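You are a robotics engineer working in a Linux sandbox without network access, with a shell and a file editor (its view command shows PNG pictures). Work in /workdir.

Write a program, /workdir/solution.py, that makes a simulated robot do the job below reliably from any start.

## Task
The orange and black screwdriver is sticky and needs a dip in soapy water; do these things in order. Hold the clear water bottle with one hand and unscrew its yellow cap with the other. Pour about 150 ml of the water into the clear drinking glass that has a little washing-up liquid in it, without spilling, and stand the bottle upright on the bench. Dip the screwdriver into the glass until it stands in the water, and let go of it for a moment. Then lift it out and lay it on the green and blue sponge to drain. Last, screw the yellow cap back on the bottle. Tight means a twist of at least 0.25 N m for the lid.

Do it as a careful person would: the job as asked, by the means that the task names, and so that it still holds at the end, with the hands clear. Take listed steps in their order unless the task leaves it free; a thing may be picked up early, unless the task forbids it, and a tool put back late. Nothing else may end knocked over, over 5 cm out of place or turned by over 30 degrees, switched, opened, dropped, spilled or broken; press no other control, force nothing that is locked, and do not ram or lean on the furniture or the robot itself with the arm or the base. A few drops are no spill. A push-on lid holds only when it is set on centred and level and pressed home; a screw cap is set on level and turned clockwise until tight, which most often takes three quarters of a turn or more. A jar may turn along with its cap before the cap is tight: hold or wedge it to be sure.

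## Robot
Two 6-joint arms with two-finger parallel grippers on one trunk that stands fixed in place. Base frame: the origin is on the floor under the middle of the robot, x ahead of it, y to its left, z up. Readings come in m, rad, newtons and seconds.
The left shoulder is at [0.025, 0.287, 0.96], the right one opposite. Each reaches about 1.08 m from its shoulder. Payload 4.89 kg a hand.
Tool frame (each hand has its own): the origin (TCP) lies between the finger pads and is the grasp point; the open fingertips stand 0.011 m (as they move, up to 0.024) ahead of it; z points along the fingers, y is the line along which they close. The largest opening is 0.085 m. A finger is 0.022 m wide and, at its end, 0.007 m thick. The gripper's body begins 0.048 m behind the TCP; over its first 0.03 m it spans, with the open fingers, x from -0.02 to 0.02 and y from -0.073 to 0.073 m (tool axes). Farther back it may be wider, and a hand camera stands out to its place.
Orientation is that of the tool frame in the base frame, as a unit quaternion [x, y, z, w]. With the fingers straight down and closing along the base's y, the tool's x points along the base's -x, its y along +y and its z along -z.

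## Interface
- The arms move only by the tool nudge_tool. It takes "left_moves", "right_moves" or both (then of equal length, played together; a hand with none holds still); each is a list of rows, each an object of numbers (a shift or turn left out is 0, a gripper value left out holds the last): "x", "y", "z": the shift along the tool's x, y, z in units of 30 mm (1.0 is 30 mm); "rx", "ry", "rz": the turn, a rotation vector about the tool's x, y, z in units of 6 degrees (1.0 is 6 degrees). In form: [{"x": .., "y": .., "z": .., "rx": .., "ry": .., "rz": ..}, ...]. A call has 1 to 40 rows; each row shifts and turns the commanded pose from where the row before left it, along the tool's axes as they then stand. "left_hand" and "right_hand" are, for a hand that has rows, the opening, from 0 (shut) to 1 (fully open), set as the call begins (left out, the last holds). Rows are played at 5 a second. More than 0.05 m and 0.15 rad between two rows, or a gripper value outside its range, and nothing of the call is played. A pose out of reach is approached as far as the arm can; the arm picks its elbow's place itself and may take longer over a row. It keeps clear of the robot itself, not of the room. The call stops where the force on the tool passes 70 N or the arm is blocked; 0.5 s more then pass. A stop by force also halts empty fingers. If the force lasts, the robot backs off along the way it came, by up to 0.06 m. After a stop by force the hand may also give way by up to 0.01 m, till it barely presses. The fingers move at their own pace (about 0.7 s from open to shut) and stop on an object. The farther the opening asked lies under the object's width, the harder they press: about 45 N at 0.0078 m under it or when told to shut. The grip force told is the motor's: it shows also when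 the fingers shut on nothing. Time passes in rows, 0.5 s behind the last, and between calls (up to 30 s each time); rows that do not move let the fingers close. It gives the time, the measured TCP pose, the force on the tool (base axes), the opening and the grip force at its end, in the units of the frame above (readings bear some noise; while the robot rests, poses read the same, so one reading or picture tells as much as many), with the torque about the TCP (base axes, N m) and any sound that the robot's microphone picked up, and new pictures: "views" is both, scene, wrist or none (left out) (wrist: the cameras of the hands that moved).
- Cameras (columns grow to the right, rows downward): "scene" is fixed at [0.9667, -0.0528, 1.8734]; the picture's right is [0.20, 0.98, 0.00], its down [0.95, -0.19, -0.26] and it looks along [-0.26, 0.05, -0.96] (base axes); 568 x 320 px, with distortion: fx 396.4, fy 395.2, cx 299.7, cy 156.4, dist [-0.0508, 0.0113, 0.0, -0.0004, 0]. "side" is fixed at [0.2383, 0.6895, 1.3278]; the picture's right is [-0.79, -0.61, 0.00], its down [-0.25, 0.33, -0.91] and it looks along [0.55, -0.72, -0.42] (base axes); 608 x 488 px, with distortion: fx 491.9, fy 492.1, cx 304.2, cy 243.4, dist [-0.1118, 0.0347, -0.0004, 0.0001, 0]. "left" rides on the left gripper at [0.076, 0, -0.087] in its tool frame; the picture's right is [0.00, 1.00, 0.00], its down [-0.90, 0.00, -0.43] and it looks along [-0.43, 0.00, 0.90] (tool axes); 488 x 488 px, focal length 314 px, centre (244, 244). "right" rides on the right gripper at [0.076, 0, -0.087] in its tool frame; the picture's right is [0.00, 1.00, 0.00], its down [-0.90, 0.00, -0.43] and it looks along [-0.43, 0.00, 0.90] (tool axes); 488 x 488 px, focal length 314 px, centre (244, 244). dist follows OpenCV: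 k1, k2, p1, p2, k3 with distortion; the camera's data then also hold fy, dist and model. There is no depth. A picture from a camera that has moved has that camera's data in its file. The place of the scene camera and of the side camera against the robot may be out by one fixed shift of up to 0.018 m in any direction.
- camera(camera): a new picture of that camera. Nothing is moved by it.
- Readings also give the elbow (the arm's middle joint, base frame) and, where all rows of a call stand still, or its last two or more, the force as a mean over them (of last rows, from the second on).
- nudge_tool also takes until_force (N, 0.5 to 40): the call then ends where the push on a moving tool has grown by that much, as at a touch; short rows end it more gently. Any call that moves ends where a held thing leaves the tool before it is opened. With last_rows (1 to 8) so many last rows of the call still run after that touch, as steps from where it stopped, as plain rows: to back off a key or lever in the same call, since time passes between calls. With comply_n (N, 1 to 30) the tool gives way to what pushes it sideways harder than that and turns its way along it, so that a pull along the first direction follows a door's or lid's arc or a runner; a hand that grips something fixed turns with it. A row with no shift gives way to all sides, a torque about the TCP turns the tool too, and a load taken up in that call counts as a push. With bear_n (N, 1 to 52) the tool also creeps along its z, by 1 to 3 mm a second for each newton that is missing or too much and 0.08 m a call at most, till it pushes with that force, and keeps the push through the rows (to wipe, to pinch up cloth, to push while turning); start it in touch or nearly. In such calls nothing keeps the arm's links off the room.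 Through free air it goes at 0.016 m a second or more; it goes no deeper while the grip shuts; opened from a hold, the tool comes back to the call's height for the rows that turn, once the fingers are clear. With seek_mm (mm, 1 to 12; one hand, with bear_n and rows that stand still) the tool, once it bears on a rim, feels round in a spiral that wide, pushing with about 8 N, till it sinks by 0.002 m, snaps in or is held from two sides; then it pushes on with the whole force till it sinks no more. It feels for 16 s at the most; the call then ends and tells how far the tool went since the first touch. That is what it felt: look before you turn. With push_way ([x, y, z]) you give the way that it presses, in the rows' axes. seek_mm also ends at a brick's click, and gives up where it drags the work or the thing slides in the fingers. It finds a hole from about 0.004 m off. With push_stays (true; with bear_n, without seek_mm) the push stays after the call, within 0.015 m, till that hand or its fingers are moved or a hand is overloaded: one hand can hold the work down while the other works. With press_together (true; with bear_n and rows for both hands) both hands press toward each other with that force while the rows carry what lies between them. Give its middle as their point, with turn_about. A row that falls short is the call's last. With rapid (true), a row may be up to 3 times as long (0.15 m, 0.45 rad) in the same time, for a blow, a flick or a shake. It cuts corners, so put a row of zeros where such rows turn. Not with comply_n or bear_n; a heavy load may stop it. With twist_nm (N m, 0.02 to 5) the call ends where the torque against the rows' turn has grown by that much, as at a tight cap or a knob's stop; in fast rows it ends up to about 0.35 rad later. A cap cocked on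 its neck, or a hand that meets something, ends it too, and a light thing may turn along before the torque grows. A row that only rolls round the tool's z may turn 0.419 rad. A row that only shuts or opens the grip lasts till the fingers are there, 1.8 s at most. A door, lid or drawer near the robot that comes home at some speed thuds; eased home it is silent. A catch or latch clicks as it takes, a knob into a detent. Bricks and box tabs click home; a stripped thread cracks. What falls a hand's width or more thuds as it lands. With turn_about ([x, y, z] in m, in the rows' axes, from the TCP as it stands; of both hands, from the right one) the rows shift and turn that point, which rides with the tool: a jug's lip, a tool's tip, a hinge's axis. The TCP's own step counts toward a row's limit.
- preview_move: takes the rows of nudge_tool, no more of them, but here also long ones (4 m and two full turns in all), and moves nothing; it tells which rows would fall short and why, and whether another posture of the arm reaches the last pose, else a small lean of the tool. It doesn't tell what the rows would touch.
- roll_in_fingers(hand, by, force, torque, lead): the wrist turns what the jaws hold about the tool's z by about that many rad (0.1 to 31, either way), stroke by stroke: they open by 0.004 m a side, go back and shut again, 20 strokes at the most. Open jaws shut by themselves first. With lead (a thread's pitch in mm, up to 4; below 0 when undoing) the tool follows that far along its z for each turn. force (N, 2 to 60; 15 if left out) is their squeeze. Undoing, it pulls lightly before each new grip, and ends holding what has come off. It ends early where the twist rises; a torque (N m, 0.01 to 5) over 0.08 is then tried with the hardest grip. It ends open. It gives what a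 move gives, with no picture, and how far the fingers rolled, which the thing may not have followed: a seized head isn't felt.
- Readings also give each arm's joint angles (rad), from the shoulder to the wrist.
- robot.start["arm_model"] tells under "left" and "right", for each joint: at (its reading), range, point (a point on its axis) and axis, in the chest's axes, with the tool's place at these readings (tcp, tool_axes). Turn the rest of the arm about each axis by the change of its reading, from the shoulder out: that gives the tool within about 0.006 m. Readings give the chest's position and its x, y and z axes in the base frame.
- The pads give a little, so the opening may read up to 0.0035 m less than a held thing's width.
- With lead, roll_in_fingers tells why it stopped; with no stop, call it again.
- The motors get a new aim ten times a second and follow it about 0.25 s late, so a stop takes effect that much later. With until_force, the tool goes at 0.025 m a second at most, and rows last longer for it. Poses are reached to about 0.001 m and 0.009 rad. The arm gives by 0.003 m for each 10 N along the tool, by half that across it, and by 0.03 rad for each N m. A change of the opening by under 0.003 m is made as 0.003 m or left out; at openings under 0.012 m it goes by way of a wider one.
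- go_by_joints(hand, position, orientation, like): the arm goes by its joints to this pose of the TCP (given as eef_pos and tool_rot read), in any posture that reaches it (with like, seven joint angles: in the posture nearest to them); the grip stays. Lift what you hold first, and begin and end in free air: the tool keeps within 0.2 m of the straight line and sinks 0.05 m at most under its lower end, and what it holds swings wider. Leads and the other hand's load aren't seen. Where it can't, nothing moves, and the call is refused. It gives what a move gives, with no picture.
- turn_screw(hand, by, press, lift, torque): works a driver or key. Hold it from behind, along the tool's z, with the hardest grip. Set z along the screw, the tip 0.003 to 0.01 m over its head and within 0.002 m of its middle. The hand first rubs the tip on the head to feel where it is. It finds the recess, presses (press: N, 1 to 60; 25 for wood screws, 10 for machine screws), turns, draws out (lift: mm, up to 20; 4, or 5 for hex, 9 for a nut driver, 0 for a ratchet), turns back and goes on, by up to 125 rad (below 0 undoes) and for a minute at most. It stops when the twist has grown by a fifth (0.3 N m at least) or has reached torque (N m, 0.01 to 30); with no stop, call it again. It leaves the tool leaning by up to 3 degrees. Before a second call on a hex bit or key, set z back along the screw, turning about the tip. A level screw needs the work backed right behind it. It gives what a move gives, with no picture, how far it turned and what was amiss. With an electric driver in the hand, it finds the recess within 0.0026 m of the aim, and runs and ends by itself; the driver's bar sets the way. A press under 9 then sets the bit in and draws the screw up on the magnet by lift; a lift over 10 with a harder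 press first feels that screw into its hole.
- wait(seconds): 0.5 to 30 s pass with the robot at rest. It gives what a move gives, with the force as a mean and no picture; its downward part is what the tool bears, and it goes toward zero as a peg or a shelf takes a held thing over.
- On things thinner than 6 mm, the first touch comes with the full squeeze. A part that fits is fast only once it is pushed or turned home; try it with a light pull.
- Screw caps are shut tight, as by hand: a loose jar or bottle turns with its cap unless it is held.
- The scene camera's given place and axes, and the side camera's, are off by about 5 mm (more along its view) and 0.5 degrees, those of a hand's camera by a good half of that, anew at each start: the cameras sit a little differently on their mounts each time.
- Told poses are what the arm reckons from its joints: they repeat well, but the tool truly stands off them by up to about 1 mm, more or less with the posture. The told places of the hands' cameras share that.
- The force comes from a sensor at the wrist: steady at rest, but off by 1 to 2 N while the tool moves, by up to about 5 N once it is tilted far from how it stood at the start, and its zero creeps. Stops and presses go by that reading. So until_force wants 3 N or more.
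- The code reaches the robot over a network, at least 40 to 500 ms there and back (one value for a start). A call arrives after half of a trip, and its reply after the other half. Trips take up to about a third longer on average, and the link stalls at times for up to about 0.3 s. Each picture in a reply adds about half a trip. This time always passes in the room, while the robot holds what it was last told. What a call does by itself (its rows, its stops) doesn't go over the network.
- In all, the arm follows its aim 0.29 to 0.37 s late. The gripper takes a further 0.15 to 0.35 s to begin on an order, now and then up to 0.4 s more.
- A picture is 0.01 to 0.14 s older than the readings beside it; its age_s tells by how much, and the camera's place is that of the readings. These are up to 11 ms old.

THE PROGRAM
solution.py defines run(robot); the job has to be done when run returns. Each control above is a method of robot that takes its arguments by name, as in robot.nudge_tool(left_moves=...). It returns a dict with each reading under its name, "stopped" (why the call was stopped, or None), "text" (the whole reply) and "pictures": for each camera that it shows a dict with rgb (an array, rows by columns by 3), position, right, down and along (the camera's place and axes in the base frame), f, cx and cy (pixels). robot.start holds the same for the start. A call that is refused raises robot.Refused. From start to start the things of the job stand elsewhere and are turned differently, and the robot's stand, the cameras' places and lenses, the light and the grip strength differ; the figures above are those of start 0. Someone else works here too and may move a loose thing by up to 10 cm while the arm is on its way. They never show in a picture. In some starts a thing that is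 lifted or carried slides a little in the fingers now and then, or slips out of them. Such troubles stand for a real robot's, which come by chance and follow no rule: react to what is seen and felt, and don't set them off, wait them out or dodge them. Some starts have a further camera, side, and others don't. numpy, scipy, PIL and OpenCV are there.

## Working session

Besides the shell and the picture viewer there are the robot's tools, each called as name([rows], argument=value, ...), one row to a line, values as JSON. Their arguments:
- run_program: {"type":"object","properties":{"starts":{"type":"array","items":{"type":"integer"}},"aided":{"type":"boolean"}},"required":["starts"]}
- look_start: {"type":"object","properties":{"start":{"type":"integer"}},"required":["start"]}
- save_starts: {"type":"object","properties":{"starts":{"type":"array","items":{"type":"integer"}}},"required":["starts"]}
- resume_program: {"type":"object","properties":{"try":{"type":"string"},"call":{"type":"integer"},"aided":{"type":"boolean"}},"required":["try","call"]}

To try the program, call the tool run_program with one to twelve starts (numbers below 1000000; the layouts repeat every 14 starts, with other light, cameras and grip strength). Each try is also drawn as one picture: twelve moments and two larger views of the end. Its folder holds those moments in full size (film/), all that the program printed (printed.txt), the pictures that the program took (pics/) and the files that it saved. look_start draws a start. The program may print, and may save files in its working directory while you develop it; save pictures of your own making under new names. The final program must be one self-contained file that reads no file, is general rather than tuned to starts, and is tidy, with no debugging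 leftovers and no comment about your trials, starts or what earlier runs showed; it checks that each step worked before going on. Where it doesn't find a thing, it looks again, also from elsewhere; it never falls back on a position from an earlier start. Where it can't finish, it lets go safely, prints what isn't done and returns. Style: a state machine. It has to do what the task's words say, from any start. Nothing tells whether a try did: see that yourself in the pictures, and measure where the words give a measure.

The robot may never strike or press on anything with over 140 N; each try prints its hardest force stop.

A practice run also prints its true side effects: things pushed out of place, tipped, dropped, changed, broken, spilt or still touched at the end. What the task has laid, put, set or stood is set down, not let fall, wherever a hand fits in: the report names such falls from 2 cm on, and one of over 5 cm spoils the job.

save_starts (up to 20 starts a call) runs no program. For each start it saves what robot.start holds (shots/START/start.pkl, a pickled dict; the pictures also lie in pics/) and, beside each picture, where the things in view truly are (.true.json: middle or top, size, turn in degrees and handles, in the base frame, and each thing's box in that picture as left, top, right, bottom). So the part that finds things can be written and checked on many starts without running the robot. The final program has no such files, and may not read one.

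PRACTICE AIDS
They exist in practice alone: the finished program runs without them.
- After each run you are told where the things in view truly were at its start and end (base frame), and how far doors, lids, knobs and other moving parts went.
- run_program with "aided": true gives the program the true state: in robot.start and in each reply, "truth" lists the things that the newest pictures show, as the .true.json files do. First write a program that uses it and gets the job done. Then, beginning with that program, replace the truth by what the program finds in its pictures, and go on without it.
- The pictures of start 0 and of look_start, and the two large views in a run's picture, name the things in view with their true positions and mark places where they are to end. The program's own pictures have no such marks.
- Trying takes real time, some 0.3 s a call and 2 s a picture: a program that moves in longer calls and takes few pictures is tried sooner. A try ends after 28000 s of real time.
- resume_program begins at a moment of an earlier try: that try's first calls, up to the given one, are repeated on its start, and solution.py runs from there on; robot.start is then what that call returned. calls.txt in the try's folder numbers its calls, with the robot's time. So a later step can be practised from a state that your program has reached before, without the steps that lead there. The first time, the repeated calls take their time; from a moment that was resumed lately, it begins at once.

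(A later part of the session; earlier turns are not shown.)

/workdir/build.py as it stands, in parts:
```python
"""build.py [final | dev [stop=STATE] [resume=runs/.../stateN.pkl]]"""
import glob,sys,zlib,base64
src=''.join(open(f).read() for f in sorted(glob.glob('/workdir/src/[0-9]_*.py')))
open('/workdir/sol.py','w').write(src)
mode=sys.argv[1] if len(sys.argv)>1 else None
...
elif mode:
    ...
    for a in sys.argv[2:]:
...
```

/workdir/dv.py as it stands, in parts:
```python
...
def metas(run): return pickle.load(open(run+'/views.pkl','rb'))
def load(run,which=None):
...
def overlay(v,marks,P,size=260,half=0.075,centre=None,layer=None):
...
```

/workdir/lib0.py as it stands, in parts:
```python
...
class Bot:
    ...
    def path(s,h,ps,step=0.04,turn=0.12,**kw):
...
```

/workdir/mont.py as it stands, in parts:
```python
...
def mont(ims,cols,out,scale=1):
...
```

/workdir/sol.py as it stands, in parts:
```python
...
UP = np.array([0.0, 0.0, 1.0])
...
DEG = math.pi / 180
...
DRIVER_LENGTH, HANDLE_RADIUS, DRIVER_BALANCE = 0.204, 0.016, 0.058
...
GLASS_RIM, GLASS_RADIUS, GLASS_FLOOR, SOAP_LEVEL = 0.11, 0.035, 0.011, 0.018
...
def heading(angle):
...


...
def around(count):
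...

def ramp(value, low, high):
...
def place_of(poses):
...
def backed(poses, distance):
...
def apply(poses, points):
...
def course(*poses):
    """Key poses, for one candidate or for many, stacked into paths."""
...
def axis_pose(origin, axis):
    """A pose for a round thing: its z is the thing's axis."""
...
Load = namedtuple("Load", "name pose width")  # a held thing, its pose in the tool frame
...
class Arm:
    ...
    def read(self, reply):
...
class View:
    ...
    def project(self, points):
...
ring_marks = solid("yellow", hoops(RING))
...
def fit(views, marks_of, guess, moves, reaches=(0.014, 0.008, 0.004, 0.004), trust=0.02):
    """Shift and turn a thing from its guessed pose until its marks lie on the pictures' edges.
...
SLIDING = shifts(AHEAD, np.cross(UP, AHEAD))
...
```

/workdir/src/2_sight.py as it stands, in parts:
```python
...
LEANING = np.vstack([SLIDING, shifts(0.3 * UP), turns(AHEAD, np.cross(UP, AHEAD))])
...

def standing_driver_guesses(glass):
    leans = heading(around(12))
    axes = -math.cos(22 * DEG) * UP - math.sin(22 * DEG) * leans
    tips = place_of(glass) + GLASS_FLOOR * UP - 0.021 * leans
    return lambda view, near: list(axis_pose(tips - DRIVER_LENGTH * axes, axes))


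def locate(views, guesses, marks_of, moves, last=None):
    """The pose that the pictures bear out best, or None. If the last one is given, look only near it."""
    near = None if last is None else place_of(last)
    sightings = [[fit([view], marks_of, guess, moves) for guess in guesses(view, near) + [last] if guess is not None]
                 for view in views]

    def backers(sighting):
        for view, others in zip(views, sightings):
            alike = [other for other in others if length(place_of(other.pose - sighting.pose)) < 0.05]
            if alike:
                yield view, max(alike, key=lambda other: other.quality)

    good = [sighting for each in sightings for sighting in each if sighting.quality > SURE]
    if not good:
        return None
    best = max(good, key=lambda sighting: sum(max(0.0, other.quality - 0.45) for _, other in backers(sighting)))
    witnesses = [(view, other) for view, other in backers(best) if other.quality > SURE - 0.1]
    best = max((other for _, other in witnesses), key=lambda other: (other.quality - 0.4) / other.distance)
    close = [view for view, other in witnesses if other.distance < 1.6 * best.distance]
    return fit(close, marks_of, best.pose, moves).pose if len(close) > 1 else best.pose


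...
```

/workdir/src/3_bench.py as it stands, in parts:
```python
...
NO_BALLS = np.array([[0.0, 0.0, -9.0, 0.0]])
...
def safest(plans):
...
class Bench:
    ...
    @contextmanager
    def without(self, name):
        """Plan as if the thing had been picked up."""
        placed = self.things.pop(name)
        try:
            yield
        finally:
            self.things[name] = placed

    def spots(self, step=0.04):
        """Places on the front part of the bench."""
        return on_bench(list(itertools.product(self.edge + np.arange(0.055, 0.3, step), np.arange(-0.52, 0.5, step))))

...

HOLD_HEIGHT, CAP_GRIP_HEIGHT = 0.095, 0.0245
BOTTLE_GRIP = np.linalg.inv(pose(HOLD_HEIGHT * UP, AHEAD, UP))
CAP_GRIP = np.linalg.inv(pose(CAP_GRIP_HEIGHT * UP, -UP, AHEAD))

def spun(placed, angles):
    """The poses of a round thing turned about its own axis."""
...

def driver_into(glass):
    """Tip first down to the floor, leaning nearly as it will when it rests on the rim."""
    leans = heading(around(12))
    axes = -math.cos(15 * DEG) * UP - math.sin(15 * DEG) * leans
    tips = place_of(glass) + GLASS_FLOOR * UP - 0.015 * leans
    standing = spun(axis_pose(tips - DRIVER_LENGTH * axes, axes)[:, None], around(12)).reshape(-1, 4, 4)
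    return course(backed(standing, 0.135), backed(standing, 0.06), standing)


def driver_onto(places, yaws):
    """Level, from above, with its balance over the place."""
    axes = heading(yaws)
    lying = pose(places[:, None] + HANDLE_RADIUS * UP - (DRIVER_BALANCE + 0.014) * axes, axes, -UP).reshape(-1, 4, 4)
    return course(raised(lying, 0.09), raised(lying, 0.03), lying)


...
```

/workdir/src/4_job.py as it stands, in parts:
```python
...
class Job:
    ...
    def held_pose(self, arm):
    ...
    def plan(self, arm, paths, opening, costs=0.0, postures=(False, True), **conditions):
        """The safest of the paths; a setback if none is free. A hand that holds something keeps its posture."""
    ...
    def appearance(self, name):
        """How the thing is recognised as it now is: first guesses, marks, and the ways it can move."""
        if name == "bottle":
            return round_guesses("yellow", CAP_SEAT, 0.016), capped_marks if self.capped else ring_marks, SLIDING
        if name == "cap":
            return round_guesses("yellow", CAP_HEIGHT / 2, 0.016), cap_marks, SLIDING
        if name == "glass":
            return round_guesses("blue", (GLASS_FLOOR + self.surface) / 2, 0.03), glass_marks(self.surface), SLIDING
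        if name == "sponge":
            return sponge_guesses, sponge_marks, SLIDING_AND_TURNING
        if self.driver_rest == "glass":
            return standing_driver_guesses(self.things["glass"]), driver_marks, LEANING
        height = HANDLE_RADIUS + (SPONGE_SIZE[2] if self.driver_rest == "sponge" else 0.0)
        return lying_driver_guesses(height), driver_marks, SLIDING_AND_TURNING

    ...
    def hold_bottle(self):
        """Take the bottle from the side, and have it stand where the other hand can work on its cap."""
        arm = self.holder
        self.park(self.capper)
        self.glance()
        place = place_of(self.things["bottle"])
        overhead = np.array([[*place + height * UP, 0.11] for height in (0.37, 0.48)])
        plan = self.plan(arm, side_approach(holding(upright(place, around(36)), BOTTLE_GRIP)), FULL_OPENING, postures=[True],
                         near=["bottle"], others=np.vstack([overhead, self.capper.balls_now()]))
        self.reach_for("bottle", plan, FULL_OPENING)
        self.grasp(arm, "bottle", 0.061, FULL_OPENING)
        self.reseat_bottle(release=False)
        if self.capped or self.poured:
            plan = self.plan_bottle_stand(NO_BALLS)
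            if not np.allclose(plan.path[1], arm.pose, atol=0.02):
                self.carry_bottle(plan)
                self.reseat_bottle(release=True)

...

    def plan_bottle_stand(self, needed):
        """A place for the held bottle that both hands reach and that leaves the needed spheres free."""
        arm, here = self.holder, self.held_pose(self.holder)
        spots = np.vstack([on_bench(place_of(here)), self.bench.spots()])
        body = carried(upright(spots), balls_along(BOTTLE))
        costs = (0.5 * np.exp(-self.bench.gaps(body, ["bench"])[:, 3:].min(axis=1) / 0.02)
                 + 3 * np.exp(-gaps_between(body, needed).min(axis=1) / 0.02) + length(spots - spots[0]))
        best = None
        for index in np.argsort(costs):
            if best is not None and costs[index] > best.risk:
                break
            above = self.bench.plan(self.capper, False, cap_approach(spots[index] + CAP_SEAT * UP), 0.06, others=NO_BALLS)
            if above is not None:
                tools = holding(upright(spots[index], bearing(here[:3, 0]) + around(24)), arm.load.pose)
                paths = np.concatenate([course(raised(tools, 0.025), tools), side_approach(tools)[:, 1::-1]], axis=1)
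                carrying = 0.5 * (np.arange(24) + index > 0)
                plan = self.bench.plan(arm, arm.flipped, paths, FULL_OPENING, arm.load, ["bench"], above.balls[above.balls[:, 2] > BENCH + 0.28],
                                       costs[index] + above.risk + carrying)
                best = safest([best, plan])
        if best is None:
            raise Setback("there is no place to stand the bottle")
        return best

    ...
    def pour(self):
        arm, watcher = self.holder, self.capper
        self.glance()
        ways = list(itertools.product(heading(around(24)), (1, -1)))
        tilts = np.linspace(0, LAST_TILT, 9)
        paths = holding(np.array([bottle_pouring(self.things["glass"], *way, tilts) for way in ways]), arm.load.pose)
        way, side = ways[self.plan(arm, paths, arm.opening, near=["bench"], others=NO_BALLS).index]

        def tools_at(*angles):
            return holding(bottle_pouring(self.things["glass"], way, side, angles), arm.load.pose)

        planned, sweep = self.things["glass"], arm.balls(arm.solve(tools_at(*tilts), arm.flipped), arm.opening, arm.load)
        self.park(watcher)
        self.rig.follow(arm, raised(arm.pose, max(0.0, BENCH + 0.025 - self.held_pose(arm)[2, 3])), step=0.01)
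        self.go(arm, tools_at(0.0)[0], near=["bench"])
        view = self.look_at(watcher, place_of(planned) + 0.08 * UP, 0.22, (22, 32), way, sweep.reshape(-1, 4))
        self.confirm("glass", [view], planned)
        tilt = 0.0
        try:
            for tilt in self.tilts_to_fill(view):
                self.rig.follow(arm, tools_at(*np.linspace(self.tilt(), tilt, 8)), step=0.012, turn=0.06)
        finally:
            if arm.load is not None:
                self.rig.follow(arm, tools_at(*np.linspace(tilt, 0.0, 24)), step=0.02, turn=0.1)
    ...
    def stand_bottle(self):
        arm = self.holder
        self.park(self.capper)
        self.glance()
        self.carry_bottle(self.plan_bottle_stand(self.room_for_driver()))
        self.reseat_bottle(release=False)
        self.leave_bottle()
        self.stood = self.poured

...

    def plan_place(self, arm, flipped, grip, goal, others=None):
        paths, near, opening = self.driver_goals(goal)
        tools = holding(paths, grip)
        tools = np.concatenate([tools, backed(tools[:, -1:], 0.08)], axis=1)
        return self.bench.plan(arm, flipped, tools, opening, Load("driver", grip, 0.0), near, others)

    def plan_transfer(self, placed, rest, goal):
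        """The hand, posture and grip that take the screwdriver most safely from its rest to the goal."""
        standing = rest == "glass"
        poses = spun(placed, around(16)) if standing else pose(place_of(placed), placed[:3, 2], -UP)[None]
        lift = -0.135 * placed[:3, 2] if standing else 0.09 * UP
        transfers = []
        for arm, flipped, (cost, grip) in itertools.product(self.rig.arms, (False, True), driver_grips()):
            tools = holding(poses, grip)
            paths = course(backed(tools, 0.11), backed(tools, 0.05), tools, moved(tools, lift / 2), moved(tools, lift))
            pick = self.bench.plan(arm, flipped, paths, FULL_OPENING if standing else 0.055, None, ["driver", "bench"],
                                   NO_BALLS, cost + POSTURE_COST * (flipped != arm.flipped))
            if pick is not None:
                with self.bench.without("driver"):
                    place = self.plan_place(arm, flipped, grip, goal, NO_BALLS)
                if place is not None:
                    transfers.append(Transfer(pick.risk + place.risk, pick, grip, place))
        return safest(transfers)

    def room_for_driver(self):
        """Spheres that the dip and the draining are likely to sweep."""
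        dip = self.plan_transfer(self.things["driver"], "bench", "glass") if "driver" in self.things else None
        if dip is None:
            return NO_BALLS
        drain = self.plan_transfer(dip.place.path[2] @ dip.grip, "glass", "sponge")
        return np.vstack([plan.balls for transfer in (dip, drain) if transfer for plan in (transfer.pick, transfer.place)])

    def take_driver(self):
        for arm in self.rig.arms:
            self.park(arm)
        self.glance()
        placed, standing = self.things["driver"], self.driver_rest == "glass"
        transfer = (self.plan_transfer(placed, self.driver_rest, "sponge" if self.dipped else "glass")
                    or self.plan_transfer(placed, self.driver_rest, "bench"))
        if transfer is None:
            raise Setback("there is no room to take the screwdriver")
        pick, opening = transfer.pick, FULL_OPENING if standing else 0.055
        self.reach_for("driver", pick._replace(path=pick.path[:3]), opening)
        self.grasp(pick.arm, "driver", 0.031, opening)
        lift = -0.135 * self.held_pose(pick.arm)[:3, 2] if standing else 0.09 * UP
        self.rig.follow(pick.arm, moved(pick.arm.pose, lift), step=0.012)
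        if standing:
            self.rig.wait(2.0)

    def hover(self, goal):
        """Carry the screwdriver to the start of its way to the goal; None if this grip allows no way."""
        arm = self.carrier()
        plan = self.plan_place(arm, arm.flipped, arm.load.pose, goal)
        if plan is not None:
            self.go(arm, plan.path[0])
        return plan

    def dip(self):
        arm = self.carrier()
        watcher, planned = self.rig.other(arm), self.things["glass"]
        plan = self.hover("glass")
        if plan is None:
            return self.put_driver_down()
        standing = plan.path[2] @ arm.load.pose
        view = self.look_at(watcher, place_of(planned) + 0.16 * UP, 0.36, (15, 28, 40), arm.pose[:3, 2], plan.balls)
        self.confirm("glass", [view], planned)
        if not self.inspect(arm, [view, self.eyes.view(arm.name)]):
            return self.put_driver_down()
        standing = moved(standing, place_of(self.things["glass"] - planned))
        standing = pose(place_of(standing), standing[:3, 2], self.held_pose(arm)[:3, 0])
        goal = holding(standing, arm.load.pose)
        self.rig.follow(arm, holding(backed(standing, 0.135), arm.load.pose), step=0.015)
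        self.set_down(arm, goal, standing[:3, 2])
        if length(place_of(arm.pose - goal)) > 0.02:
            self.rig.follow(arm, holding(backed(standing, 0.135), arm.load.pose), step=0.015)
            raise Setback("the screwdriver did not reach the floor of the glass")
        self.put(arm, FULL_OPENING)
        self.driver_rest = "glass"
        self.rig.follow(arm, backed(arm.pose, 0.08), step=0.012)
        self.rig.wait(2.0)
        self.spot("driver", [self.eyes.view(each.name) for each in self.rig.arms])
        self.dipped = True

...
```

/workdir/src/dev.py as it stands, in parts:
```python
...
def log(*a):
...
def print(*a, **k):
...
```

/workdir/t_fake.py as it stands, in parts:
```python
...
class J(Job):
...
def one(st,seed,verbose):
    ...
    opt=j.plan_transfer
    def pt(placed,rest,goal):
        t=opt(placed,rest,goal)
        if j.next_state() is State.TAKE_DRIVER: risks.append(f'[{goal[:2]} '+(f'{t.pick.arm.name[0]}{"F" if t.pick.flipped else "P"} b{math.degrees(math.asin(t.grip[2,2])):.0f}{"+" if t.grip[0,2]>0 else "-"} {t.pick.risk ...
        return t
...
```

```bash
cd /workdir && python3 - <<'E'
p='/workdir/src/4_job.py'; s=open(p).read()
s=s.replace('''        way, side = ways[self.plan(arm, paths, arm.opening, near=["bench"], others=NO_BALLS).index]
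''','''        crossing = ramp(-arm.side * place_of(backed(paths[:, 4], 0.1) - self.things["glass"])[:, 1], -0.16, 0.1)
        way, side = ways[self.plan(arm, paths, arm.opening, 2 * crossing, near=["bench"], others=NO_BALLS).index]
''')
s=s.replace("0.22, (22, 32), way","0.23, (20, 30, 40), way")
s=s.replace('''    def plan_place(self, arm, flipped, grip, goal, others=None):''','''    def plan_place(self, arm, flipped, grip, goal, others=None, costs=0.0):''')
s=s.replace('''Load("driver", grip, 0.0), near, others)''','''Load("driver", grip, 0.0), near, others, costs)''')
s=s.replace('''    def room_for_driver(self):
        """Spheres that the dip and the draining are likely to sweep."""
        dip = self.plan_transfer(self.things["driver"], "bench", "glass") if "driver" in self.things else None
        if dip is None:
            return NO_BALLS
        drain = self.plan_transfer(dip.place.path[2] @ dip.grip, "glass", "sponge")
        return np.vstack([plan.balls for transfer in (dip, drain) if transfer for plan in (transfer.pick, transfer.place)])
''','''    def plan_lifts(self):
        """For each way in which the screwdriver may lean in the glass, how to get it to the sponge."""
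        lifts = []
        for leaning in driver_in_glass(self.things["glass"], RESTING_LEAN):
            with self.bench.supposing("driver", leaning):
                lifts.append(self.plan_transfer("glass", "sponge"))
        return lifts

    def room_needed(self):
        """Spheres that the later steps are likely to sweep."""
        needed = [NO_BALLS]
        if "cap" in self.things:
            needed += [[[*place_of(self.things["cap"]) + height * UP, 0.07] for height in (0.05, 0.15)]]
        if self.poured and not self.dipped:
            lift = safest(self.plan_lifts())
            dip = self.plan_transfer("bench", "glass")
            needed += [plan.balls for transfer in (dip, lift) if transfer for plan in (transfer.pick, transfer.place)]
        return np.vstack(needed)
''')
s=s.replace("self.plan_bottle_stand(self.room_for_driver())","self.plan_bottle_stand()").replace("self.plan_bottle_stand(NO_BALLS)","self.plan_bottle_stand()")
s=s.replace('''    def plan_bottle_stand(self, needed):
        """A place for the held bottle that both hands reach and that leaves the needed spheres free."""
        arm, here = self.holder, self.held_pose(self.holder)''','''    def plan_bottle_stand(self):
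        """A place for the held bottle that both hands reach and that leaves room for the later steps."""
        arm, here, needed = self.holder, self.held_pose(self.holder), self.room_needed()''')
s=s.replace('''    def plan_transfer(self, placed, rest, goal):
        """The hand, posture and grip that take the screwdriver most safely from its rest to the goal."""
        standing = rest == "glass"''','''    def plan_transfer(self, rest, goal):
        """The hand, posture and grip that take the screwdriver most safely from its rest to the goal."""
        placed, standing = self.things["driver"], rest == "glass"''')
s=s.replace('with self.bench.without("driver"):','with self.bench.supposing("driver", None):')
s=s.replace('''        placed, standing = self.things["driver"], self.driver_rest == "glass"
        transfer = (self.plan_transfer(placed, self.driver_rest, "sponge" if self.dipped else "glass")
                    or self.plan_transfer(placed, self.driver_rest, "bench"))''','''        standing = self.driver_rest == "glass"
        transfer = (self.plan_transfer(self.driver_rest, "sponge" if self.dipped else "glass")
                    or self.plan_transfer(self.driver_rest, "bench"))''')
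s=s.replace('''    def hover(self, goal):''','''    def hover(self, goal, costs=0.0):''').replace("plan = self.plan_place(arm, arm.flipped, arm.load.pose, goal)","plan = self.plan_place(arm, arm.flipped, arm.load.pose, goal, costs=costs)")
s=s.replace('''        plan = self.hover("glass")''','''        plan = self.hover("glass", np.repeat([lift.risk if lift else 10.0 for lift in self.plan_lifts()], SPINS))''')
s=s.replace('''            return standing_driver_guesses(self.things["glass"]), driver_marks, LEANING''','''            return lambda view, near: list(driver_in_glass(self.things["glass"], RESTING_LEAN)), driver_marks, LEANING''')
open(p,'w').write(s)
p='/workdir/src/2_sight.py'; s=open(p).read()
a=s.index("def standing_driver_guesses"); b=s.index("def locate(")
s=s[:a]+s[b:]
open(p,'w').write(s)
p='/workdir/src/3_bench.py'; s=open(p).read()
a=s.index("    def without("); b=s.index("    def spots(")
s=s[:a]+'''    def supposing(self, name, placed):
        """Plan as if the thing were in that pose, or with None as if it had been picked up."""
        before = dict(self.things)
        self.things.pop(name, None)
        if placed is not None:
            self.things[name] = placed
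        try:
            yield
        finally:
            self.things.clear()
            self.things.update(before)

'''+s[b:]
a=s.index("def driver_into("); b=s.index("def driver_onto(")
s=s[:a]+'''def driver_in_glass(glass, lean):
    """Standing on its tip and leaning by that angle, toward each side in turn."""
    sides = heading(around(12))
    axes = -math.cos(lean) * UP - math.sin(lean) * sides
    tips = place_of(glass) + GLASS_FLOOR * UP - 0.057 * lean * sides
    return axis_pose(tips - DRIVER_LENGTH * axes, axes)


def driver_into(glass):
    """Tip first down to the floor, leaning nearly as it will when it rests on the rim."""
    standing = spun(driver_in_glass(glass, ENTERING_LEAN)[:, None], around(SPINS)).reshape(-1, 4, 4)
    return course(backed(standing, 0.135), backed(standing, 0.06), standing)


'''+s[b:]
s=s.replace("HOLD_HEIGHT, CAP_GRIP_HEIGHT = 0.095, 0.0245\n","HOLD_HEIGHT, CAP_GRIP_HEIGHT = 0.095, 0.0245\nENTERING_LEAN, RESTING_LEAN, SPINS = 15 * DEG, 23 * DEG, 16\n")
open(p,'w').write(s)
p='/workdir/t_fake.py'; s=open(p).read()
s=s.replace("def pt(placed,rest,goal):\n        t=opt(placed,rest,goal)","def pt(rest,goal):\n        t=opt(rest,goal)")
open(p,'w').write(s)
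E
python3 build.py; timeout 550 python3 t_fake.py
```

```text
0  OK t285 cpu6 HOLD0.6 HOLD0.1 PUT_0.3 POUR2.2 POUR0.2 [gl rP b0- 0.2+0.3] DIP0.1 [sp lP b25+ 0.8+0.4] TAKE0.0 HOLD0.6 HOLD0.1
1  OK t290 cpu8 HOLD0.8 HOLD0.1 PUT_0.3 POUR1.6 POUR0.4 [gl rP b0+ 0.3+0.1] DIP0.3 [sp rP b25- 0.4+0.3] TAKE0.2 HOLD0.3 HOLD0.1
2  OK t277 cpu8 HOLD0.7 HOLD0.4 PUT_0.2 POUR1.5 POUR0.1 [gl rP b0- 0.2+0.2] DIP0.4 [sp rP b25- 0.4+0.3] TAKE0.1 HOLD0.5 HOLD0.3
3  OK t284 cpu7 HOLD0.6 HOLD0.1 PUT_0.2 POUR2.0 POUR0.8 [gl rP b0+ 0.3+0.1] DIP0.5 [sp lP b0+ 0.3+0.2] TAKE0.1 HOLD0.6 HOLD0.1
4  OK t269 cpu7 HOLD0.6 HOLD0.1 PUT_0.3 POUR1.8 POUR0.8 [gl rP b0+ 0.3+0.1] DIP0.4 [sp lP b0+ 0.7+0.3] TAKE0.0 HOLD0.6 HOLD0.5
5  OK t283 cpu6 HOLD0.6 HOLD0.1 PUT_0.3 POUR2.2 POUR0.2 [gl rP b0+ 0.3+0.1] DIP0.3 [sp lP b25+ 1.1+0.3] TAKE0.1 HOLD0.6 HOLD0.1
6  OK t283 cpu7 HOLD0.6 HOLD0.1 PUT_0.2 POUR1.7 POUR0.4 [gl rP b0+ 0.2+0.1] DIP0.5 [sp lP b0+ 0.3+0.3] TAKE0.3 HOLD0.6 HOLD0.1
7  OK t290 cpu7 HOLD0.6 HOLD0.1 PUT_0.2 POUR1.8 POUR0.8 [gl rP b0+ 0.3+0.1] DIP0.5 [sp lP b0+ 0.3+0.2] TAKE0.1 HOLD0.6 HOLD0.1
8  OK t291 cpu7 HOLD0.6 HOLD0.2 PUT_0.1 POUR2.2 POUR0.4 [gl rP b-25- 1.2+1.8] DIP0.3 [sp lP b0+ 1.0+0.7] TAKE0.0 HOLD0.6 HOLD0.0
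9  OK t282 cpu8 HOLD0.6 HOLD0.1 PUT_0.2 POUR1.8 POUR0.6 [gl rP b0- 0.2+0.3] DIP0.1 [sp lP b25+ 0.8+0.4] TAKE0.0 HOLD0.6 HOLD0.1
10  OK t288 cpu9 HOLD0.6 HOLD0.1 PUT_0.3 POUR1.6 POUR0.2 [gl rP b0+ 0.3+0.1] DIP0.5 [sp lP b0+ 0.3+0.2] TAKE0.0 HOLD0.8 HOLD0.1
11  OK t262 cpu9 HOLD0.6 HOLD0.2 PUT_0.3 POUR1.9 POUR0.7 [gl rP b0+ 0.3+0.1] DIP0.3 [sp lF b25+ 0.5+0.2] TAKE0.1 HOLD0.3 HOLD0.1
12  OK t294 cpu10 HOLD0.6 HOLD0.1 PUT_0.1 POUR1.7 POUR0.7 [gl rP b0+ 0.3+0.1] DIP0.3 [sp lP b0+ 0.6+0.3] TAKE0.1 HOLD0.6 HOLD0.1
13  OK t268 cpu10 HOLD0.6 HOLD0.1 PUT_0.2 POUR1.6 POUR0.2 [gl rP b0- 0.3+0.1] DIP0.3 [sp rP b25- 0.4+0.3] TAKE1.8 HOLD0.3 HOLD0.1
```

```bash
cd /workdir && python3 build.py dev
```

```text
(no output)
```

run_program(starts=[9,2,10,12], aided=true)

```text
start 9: the program ran to its end; ended at 241 s after 118 calls; force stops 0; side effects: none; picture: runs/010_start9/film.png
truly, at the start (base frame, m): water bottle middle [0.779, 0.077, 0.856], turned -174.0 degrees; drinking glass middle [0.79, -0.205, 0.805], turned -164.0 degrees; repair bench top top [0.96, -0.07, 0.75], turned 0.0 degrees; cross screwdriver middle [0.68, -0.339, 0.765], turned -9.0 degrees; sponge middle [0.79, 0.298, 0.766]; lid middle [0.779, 0.077, 0.96], turned -174.0 degrees
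truly, at the end (base frame, m): water bottle middle [0.779, 0.077, 0.856], turned -174.0 degrees; drinking glass middle [0.79, -0.205, 0.805], turned -164.0 degrees; repair bench top top [0.96, -0.07, 0.75], turned 0.0 degrees; cross screwdriver middle [0.68, -0.339, 0.765], turned -9.0 degrees; sponge middle [0.79, 0.298, 0.766]
truly, parts that move: tape rewind key slides from 0 (shut) to 4 (open) mm: -0 at the start, -0 to -0 on the way, -0 at the end; tape play key slides from 0 (shut) to 4 (open) mm: -0 at the start, -0 to -0 on the way, -0 at the end; tape stop key slides from 0 (shut) to 4 (open) mm: -0 at the start, -0 to -0 on the way, -0 at the end; tape volume knob turns from 0 (shut) to 270 (open) degrees: 0 at the start, 0 to 0 on the way, 0 at the end; tape record key slides from 0 (shut) to 4 (open) mm: -0 at the start, -0 to -0 on the way, -0 at the end
SURVEY
HOLD_BOTTLE
  setback: the bottle is not to be seen where it was
SEARCH
HOLD_BOTTLE
  setback: the bottle is not to be seen where it was
SEARCH
HOLD_BOTTLE
  setback: the bottle is not to be seen where it was
SEARCH
HOLD_BOTTLE
  setback: the bottle is not to be seen where it was
SEARCH
HOLD_BOTTLE
  setback: the bottle is not to be seen where it was
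SEARCH
Not done: unscrewing the cap; pouring the water; standing the bottle down; dipping the screwdriver; laying the screwdriver on the sponge; screwing the cap on; clearing the hands.

start 2: the program ran to its end; ended at 695 s after 320 calls; force stops 1, the hardest at 70 N; side effects: none; picture: runs/010_start2/film.png
truly, at the start (base frame, m): water bottle middle [0.765, 0.049, 0.856], turned -13.0 degrees; drinking glass middle [0.661, -0.035, 0.805], turned 100.0 degrees; repair bench top top [0.96, -0.02, 0.75], turned 0.0 degrees; cross screwdriver middle [0.779, -0.346, 0.765], turned -5.0 degrees; sponge middle [0.675, 0.251, 0.766]; lid middle [0.765, 0.049, 0.96], turned -13.0 degrees
truly, at the end (base frame, m): water bottle middle [0.723, 0.079, 0.856], turned -1.0 degrees; drinking glass middle [0.661, -0.035, 0.805], turned 100.0 degrees; repair bench top top [0.96, -0.02, 0.75], turned 0.0 degrees; cross screwdriver middle [0.693, 0.279, 0.796], turned 60.0 degrees; sponge middle [0.671, 0.251, 0.766]
truly, parts that move: tape stop key slides from 0 (shut) to 4 (open) mm: -0 at the start, -0 to -0 on the way, -0 at the end; pedal footswitch slides from 0 (shut) to 3 (open) mm: -0 at the start, -0 to -0 on the way, -0 at the end; pedal power switch slides from 0 (shut) to 12 (open) mm: 0 at the start, 0 to 0 on the way, 0 at the end; echo time knob turns from 0 (shut) to 270 (open) degrees: 0 at the start, 0 to 0 on the way, 0 at the end; tape volume knob turns from 0 (shut) to 270 (open) degrees: 0 at the start, 0 to 0 on the way, 0 at the end; tape play key slides from 0 (shut) to 4 (open) mm: -0 at the start, -0 to -0 on the way, -0 at the end; echo mix knob turns from 0 (shut) to 270 (open) degrees: 0 at the start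, 0 to 0 on the way, 0 at the end; tape rewind key slides from 0 (shut) to 4 (open) mm: -0 at the start, -0 to -0 on the way, -0 at the end
SURVEY
HOLD_BOTTLE
UNSCREW
PUT_CAP_DOWN
POUR
  181 ml are in the glass
STAND_BOTTLE
TAKE_DRIVER
DIP
TAKE_DRIVER
DIP
TAKE_DRIVER
DIP
TAKE_DRIVER
  setback: the right hand fell short (stopped in row 16 (right hand): the force on the tool passed its limit at 70 N (the readings are from after the stop); the commanded pose is now the measured one)
TAKE_DRIVER
  setback: the driver is not where the plan had it
TAKE_DRIVER
DIP
TAKE_DRIVER
DRAIN
TAKE_CAP
HOLD_BOTTLE
  setback: the cap slipped out of the fingers
SEARCH
TAKE_CAP
HOLD_BOTTLE
  setback: the bottle is not to be seen where it was
SEARCH
  setback: not found: bottle
SEARCH
  setback: not found: bottle
SEARCH
  setback: not found: bottle
SEARCH
  setback: not found: bottle
SEARCH
  setback: not found: bottle
Not done: screwing the cap on; clearing the hands.

start 10: the program ran to its end; ended at 234 s after 118 calls; force stops 0; side effects: none; picture: runs/010_start10/film.png
truly, at the start (base frame, m): water bottle middle [0.631, 0.225, 0.856], turned -68.0 degrees; drinking glass middle [0.69, -0.219, 0.805], turned -48.0 degrees; repair bench top top [0.96, -0.02, 0.75], turned 0.0 degrees; cross screwdriver middle [0.778, -0.372, 0.765], turned -33.0 degrees; sponge middle [0.727, 0.061, 0.766]; lid middle [0.631, 0.225, 0.96], turned -68.0 degrees
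truly, at the end (base frame, m): water bottle middle [0.631, 0.225, 0.856], turned -68.0 degrees; drinking glass middle [0.69, -0.219, 0.805], turned -48.0 degrees; repair bench top top [0.96, -0.02, 0.75], turned 0.0 degrees; cross screwdriver middle [0.778, -0.372, 0.765], turned -33.0 degrees; sponge middle [0.727, 0.061, 0.766]; lid middle [0.631, 0.225, 0.96], turned -68.0 degrees
truly, parts that move: tape stop key slides from 0 (shut) to 4 (open) mm: -0 at the start, -0 to -0 on the way, -0 at the end; tape rewind key slides from 0 (shut) to 4 (open) mm: -0 at the start, -0 to -0 on the way, -0 at the end; tape play key slides from 0 (shut) to 4 (open) mm: -0 at the start, -0 to -0 on the way, -0 at the end; tape record key slides from 0 (shut) to 4 (open) mm: -0 at the start, -0 to -0 on the way, -0 at the end; tape volume knob turns from 0 (shut) to 270 (open) degrees: 0 at the start, 0 to 0 on the way, 0 at the end
SURVEY
HOLD_BOTTLE
  setback: the bottle is not to be seen where it was
SEARCH
HOLD_BOTTLE
  setback: the bottle is not to be seen where it was
SEARCH
HOLD_BOTTLE
  setback: the bottle is not to be seen where it was
SEARCH
HOLD_BOTTLE
  setback: the bottle is not to be seen where it was
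SEARCH
HOLD_BOTTLE
  setback: the bottle is not to be seen where it was
SEARCH
Not done: unscrewing the cap; pouring the water; standing the bottle down; dipping the screwdriver; laying the screwdriver on the sponge; screwing the cap on; clearing the hands.

start 12: the program ran to its end; ended at 204 s after 104 calls; force stops 0; side effects: none; picture: runs/010_start12/film.png
truly, at the start (base frame, m): water bottle middle [0.68, 0.235, 0.856], turned 38.0 degrees; drinking glass middle [0.783, 0.078, 0.805], turned -62.0 degrees; repair bench top top [1.01, -0.02, 0.75], turned 0.0 degrees; cross screwdriver middle [0.722, -0.472, 0.765], turned -56.0 degrees; sponge middle [0.732, 0.393, 0.766]; lid middle [0.68, 0.235, 0.96], turned 38.0 degrees
truly, at the end (base frame, m): water bottle middle [0.68, 0.235, 0.856], turned 38.0 degrees; drinking glass middle [0.783, 0.078, 0.805], turned -62.0 degrees; repair bench top top [1.01, -0.02, 0.75], turned 0.0 degrees; cross screwdriver middle [0.722, -0.472, 0.765], turned -56.0 degrees; sponge middle [0.732, 0.393, 0.766]; lid middle [0.68, 0.235, 0.96], turned 38.0 degrees
truly, parts that move: tape stop key slides from 0 (shut) to 4 (open) mm: -0 at the start, -0 to -0 on the way, -0 at the end; tape rewind key slides from 0 (shut) to 4 (open) mm: -0 at the start, -0 to -0 on the way, -0 at the end
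SURVEY
HOLD_BOTTLE
  setback: the bottle is not to be seen where it was
SEARCH
HOLD_BOTTLE
  setback: the bottle is not to be seen where it was
SEARCH
HOLD_BOTTLE
  setback: the bottle is not to be seen where it was
SEARCH
HOLD_BOTTLE
  setback: the bottle is not to be seen where it was
SEARCH
HOLD_BOTTLE
  setback: the bottle is not where the plan had it
Not done: unscrewing the cap; pouring the water; standing the bottle down; dipping the screwdriver; laying the screwdriver on the sponge; screwing the cap on; clearing the hands.
```

```bash
cd /workdir; cat > lg.py <<'E'
"""lg.py run STATE[:k] ... : compact log of those states"""
import sys,re
L=open(sys.argv[1]+'/log.txt').read().split('\n'); want=sys.argv[2:]; on=False; seen={}
for l in L:
    if re.fullmatch('[A-Z_]+',l):
        seen[l]=seen.get(l,0)+1; on=l in want or f'{l}:{seen[l]}' in want
    if on and not l.startswith(' after'):
        l=re.sub(r"nudge_tool (\w)\w+ \{'\w+': (\d+)(.*?)\}",r"\1 \2r\3",l); l=re.sub(r' +',' ',l).replace("'",'').replace('[ ','[').replace(' ]',']')
        print(l[:170])
E
python3 lg.py runs/010_start9 HOLD_BOTTLE:1; python3 lg.py runs/010_start2 HOLD_BOTTLE:1 UNSCREW PUT_CAP_DOWN; python3 lg.py runs/010_start2 POUR | grep -v "wait\|view\|l 3r\|l 2r\|l 1r"
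python3 - <<'E'
from dv import *
ims=[]
for st,w in ((9,[6,7]),(10,[6,7]),(12,[6,7]),(2,[6,7])):
    for v,m in load(f'runs/010_start{st}',w):
        if m['camera']=='scene': continue
        P=m['things']['bottle']; s=fit([v],capped_marks,P,SLIDING); im=overlay(v,capped_marks,s.pose,300,0.04,place_of(P)+0.2*UP); cv2.putText(im,f'{st} q{s.quality:.2f}',(3,15),0,.5,(255,255,255))
        ims+=[cv2.resize(cv2.imread(m['file']),(300,300)),im,overlay(v,None,s.pose,300,0.04,place_of(P)+0.2*UP,'yellow')]
mont(ims,6,'v/a.png')
E
```

```text
HOLD_BOTTLE
 view 5 scene
 #15 t=27.6 l 1r, left_hand: 1.0 [0.5215 0.4406 1.1694] F [0.2 -0.1 -0.4] w 0.0852 
 #16 t=31.8 go_by_joints left {} [0.62 0.4401 1.1699] F [1.1 -0.9 1.] w 0.0852 
 #17 t=35.7 l 14r [0.6831 0.1629 0.8852] F [1.8 0.5 0.5] w 0.0852 
 view 6 left
 #19 t=37.4 l 1r [0.6841 0.1641 0.8853] F [1.9 0.6 0.5] w 0.0852 
 setback: the bottle is not to be seen where it was
 #20 t=41.2 l 14r [0.6202 0.4402 1.1697] F [0.1 -0.9 0.6] w 0.0852 
HOLD_BOTTLE
 view 5 scene
 #15 t=23.0 l 1r, left_hand: 1.0 [0.5205 0.4406 1.1705] F [0.3 0.1 0.2] w 0.0851 
 #16 t=26.9 go_by_joints left {} [0.6194 0.4401 1.1699] F [2.4 -2.8 2.4] w 0.0851 
 #17 t=30.6 l 15r [0.6659 0.1346 0.885] F [2.5 -0.7 4.2] w 0.0851 
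 view 6 left
 locate q [0.76]
 spot bottle [0.7795 0.0416 0.75] moved [14. -9.7 0.] err [14.5 -7.4 0.5] tilt 0
 #19 t=32.8 l 7r [0.7328 0.0813 0.8751] F [2.4 -0.8 3.9] w 0.0851 
 view 7 left
 locate q [0.57]
 spot bottle [0.766 0.0514 0.75] moved [-13.4 9.8 0.] err [1. 2.4 0.5] tilt 0
 #21 t=34.6 l 5r [0.7652 0.0519 0.8447] F [1.6 -0.8 4.4] w 0.0851 
 #22 t=36.7 l 1r, left_hand: 0.0 [0.7651 0.0517 0.8449] F [2.6 -0.9 4.] w 0.0601 
UNSCREW
 #23 t=38.4 r 1r, right_hand: 0.7058823529411764 [0.5192 -0.4387 1.1703] F [0. 0. 0.] w 0.0604 
 #24 t=42.9 r 19r [0.7682 0.049 1.0363] F [0.3 -0.4 0.6] w 0.0604 
 view 8 right
 locate q [0.98]
 spot bottle [0.7666 0.0516 0.75] moved [0.4 -0. 0.] err [-0.4 1.6 -0.5] tilt 0
 #26 t=48.7 r 25r [0.7671 0.0514 1.0378] F [-0.4 -0.2 0.] w 0.0604 
 view 9 right
 locate q [0.77]
 spot bottle [0.765 0.0496 0.75] moved [-1.5 -1.9 0.] err [-2. -0.4 -0.5] tilt 0
 #28 t=50.9 r 7r [0.7659 0.0504 0.9773] F [0.1 0. 0.3] w 0.0604 
 #29 t=86.0 roll_in_fingers right {by: -14, force: 40, torque: 1.5, lead: -3} [0.7665 0.0505 0.9859] F [-0.1 -0.9 -0.2] w 0.0314 it has come off its thread and is still h
 {fingers rolled: -6.283, strokes: 3} [0.13, -0.01, 0.02]
 #30 t=88.5 r 9r [0.7668 0.0507 1.0457] F [-0.1 0.1 -0.9] w 0.0314 
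PUT_CAP_DOWN
 view 10 scene
 #32 t=97.0 r 38r [0.7991 -0.5196 0.8444] F [0. 0. 0.5] w 0.0314 
 #33 t=98.5 r 4r [0.7986 -0.5198 0.8047] F [0.4 -0.2 0.5] w 0.0314 
 #34 t=99.7 r 3r, until_force: 5.0 [0.7991 -0.5201 0.7943] F [-0.2 -0.3 0.6] w 0.0314 
 #35 t=103.1 r 23r, until_force: 4.0 [0.7991 -0.5197 0.774] F [0.5 -0.3 0.9] w 0.0314 stopped in row 14 (right hand): the force on the tool changed by as much as was aske
 #36 t=104.3 r 1r, right_hand: 0.7058823529411764 [0.7991 -0.5197 0.774] F [0.1 -0.1 0.6] w 0.0604 
 #37 t=106.2 r 6r [0.7989 -0.5202 0.8444] F [0.3 -0.5 -0.2] w 0.0604 
 view 11 right
 locate q [1.0]
 spot cap [0.7988 -0.521 0.75] moved [-0.4 -1.2 0.] err [-0.2 0. 0.5] tilt 0
POUR
 #40 t=110.4 r 16r [0.5196 -0.4419 1.1705] F [0.2 -0.3 -0.1] w 0.0604 
 #41 t=112.0 l 5r [0.765 0.0518 0.8701] F [2.6 -1.2 -0.9] w 0.0601 
 #42 t=115.2 l 12r [0.6947 0.0916 0.8646] F [1.9 -0.3 0.4] w 0.0601 
 #43 t=116.5 r 1r, right_hand: 1.0 [0.52 -0.4419 1.1703] F [0.8 -0.2 0.1] w 0.0851 
 #44 t=122.0 r 24r [0.7206 -0.0696 0.9291] F [0.2 0.1 -1.6] w 0.0851 
 locate q [0.94]
 spot glass [0.662 -0.0349 0.75] moved [0.9 0.2 0.] err [1. 0.1 0.] tilt 0
 #46 t=126.0 l 16r [0.6872 0.0619 0.8623] F [2. 1.1 -0.7] w 0.0601 
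 inspect bottle False moved [0. 0. 0.] deg 0.0 before err [-0.4 1.2 0.7] tilt 45 after err [-0.4 1.2 0.7] tilt 45
 level 0.0180 ml 0 tilt 44.7
 #49 t=131.6 l 10r [0.6936 0.0843 0.8649] F [1.9 -0.3 -1.6] w 0.0601 
 inspect bottle False moved [0. 0. 0.] deg 0.0 before err [-0.8 1.1 0.7] tilt 69 after err [-0.8 1.1 0.7] tilt 69
 level 0.0180 ml 0 tilt 69.6
 #52 t=135.7 l 4r [0.6939 0.0864 0.8703] F [1.5 -0.1 -2.6] w 0.0601 
 inspect bottle False moved [0. 0. 0.] deg 0.0 before err [-1.3 1.2 0.5] tilt 74 after err [-1.3 1.2 0.5] tilt 74
 level 0.0180 ml 0 tilt 74.0
 inspect bottle False moved [0. 0. 0.] deg 0.0 before err [-0.8 1.1 0.7] tilt 77 after err [-0.8 1.1 0.7] tilt 77
 level 0.0185 ml 1 tilt 77.4
 inspect bottle False moved [0. 0. 0.] deg 0.0 before err [-1.4 0.8 0.3] tilt 80 after err [-1.4 0.8 0.3] tilt 80
 level 0.0185 ml 1 tilt 79.7
 inspect bottle False moved [0. 0. 0.] deg 0.0 before err [-1. 0.3 0.6] tilt 81 after err [-1. 0.3 0.6] tilt 81
 level 0.0185 ml 1 tilt 81.2
 inspect bottle False moved [0. 0. 0.] deg 0.0 before err [-1.3 0.2 0.6] tilt 82 after err [-1.3 0.2 0.6] tilt 82
 level 0.0185 ml 1 tilt 82.3
 inspect bottle False moved [0. 0. 0.] deg 0.0 before err [-0.9 0.9 1.3] tilt 84 after err [-0.9 0.9 1.3] tilt 84
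 level 0.0185 ml 1 tilt 84.6
 inspect bottle False moved [0. 0. 0.] deg 0.0 before err [-0.7 1.1 0.3] tilt 85 after err [-0.7 1.1 0.3] tilt 85
 level 0.0185 ml 1 tilt 85.5
 inspect bottle False moved [0. 0. 0.] deg 0.0 before err [-1.2 0.7 1.3] tilt 87 after err [-1.2 0.7 1.3] tilt 87
 level 0.0780 ml 178 tilt 87.4
 #76 t=169.6 l 18r [0.6953 0.0927 0.865] F [2. 0.2 1.3] w 0.0597 
 level 0.0790 ml 181 tilt 0.4
 181 ml are in the glass
```

View /workdir/v/a.png

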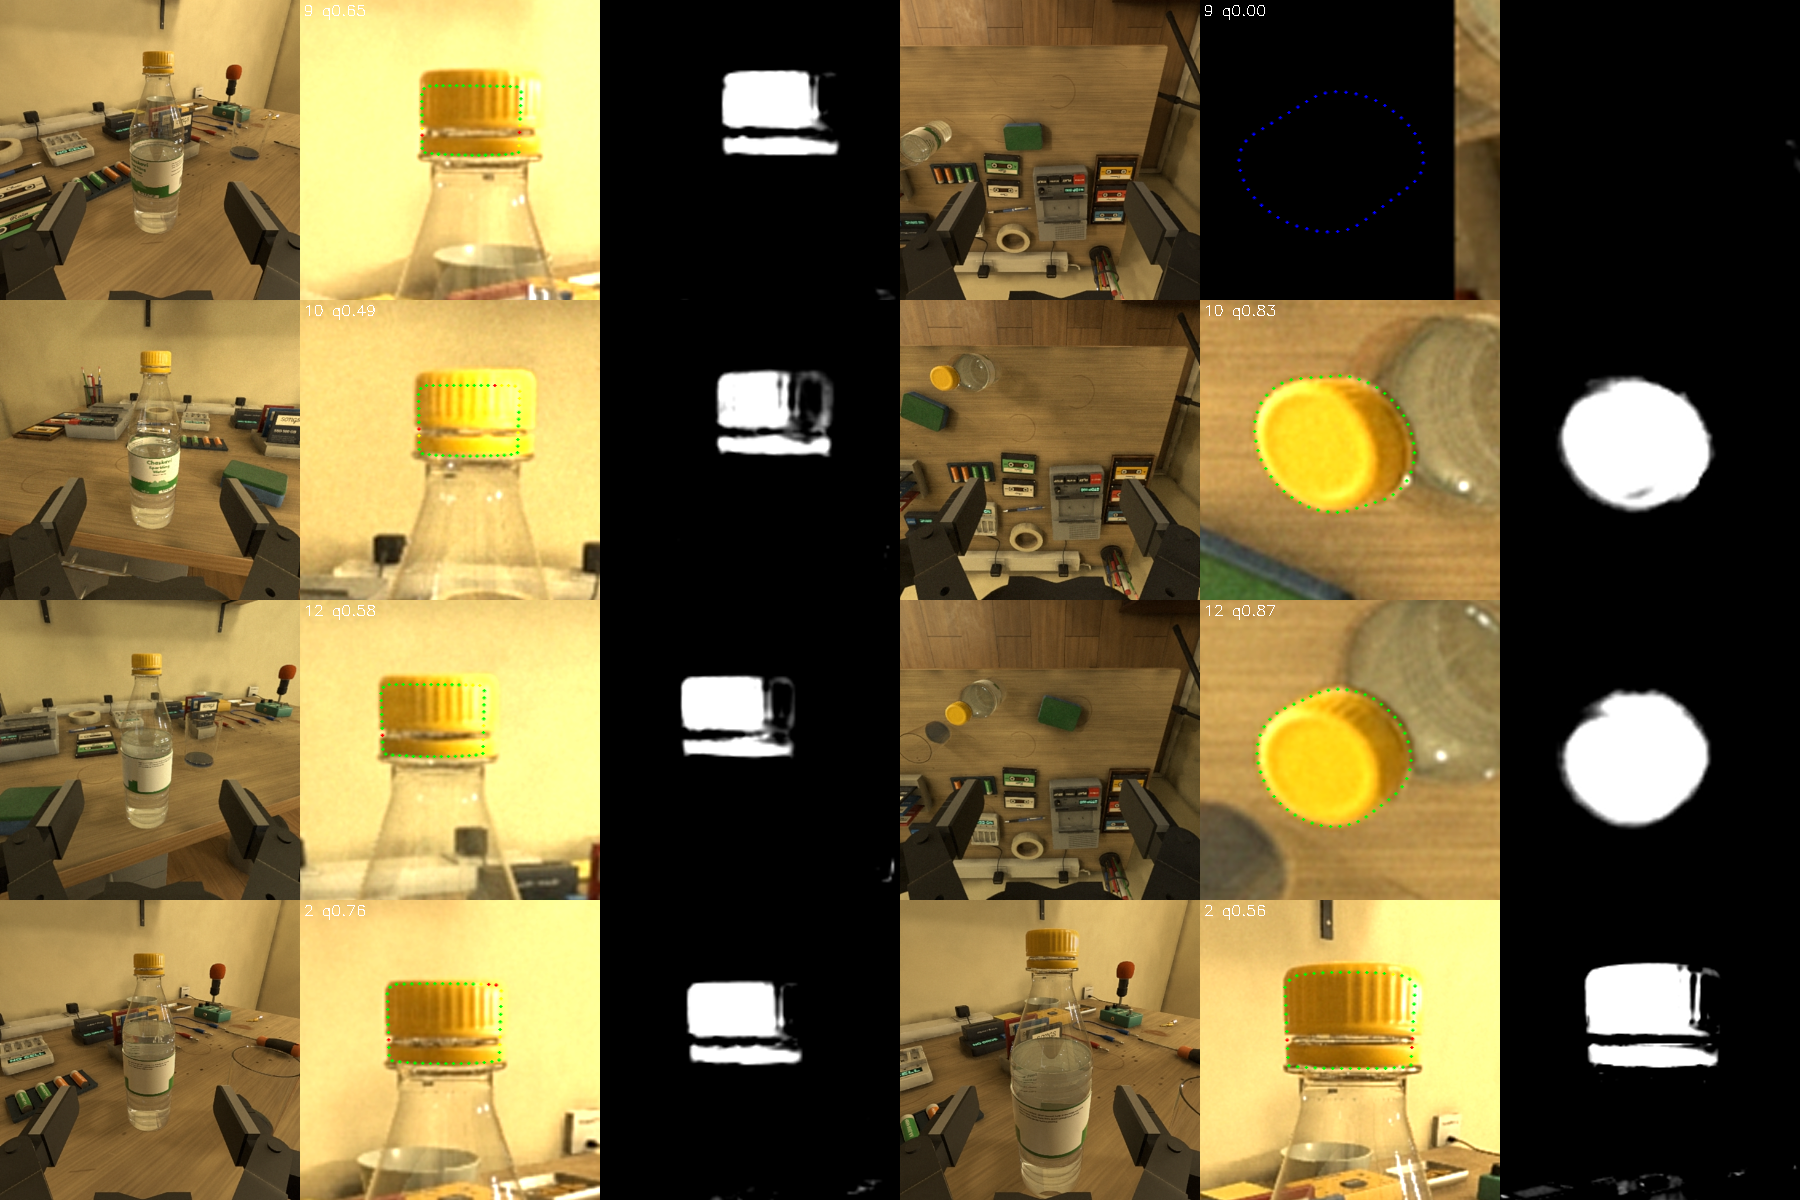

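```bash
cd /workdir && python3 - <<'E'
from dv import *
M=metas('runs/010_start2'); idx=[i for i,m in enumerate(M) if m['state']=='POUR' and m['camera']!='scene']; print(idx)
V=load('runs/010_start2',idx); ims=[]
for v,m in [V[i] for i in (0,2,5,7,8,9,10,11)]:
    im=cv2.imread(m['file']); a=m['arms'][0]; P=a[0]@a[2][1]
    for p in v.project(apply(P,ring_marks(v,P)[0].points))[::3]: cv2.circle(im,tuple(p.round().astype(int)),1,(0,255,0),-1)
    ims.append(cv2.convertScaleAbs(im[::-1,::-1],alpha=1.2)[40:400,20:470])
mont(ims,4,'v/a.png')
E
```

```text
[11, 13, 14, 15, 16, 17, 18, 19, 20, 21, 22, 23, 24]
```

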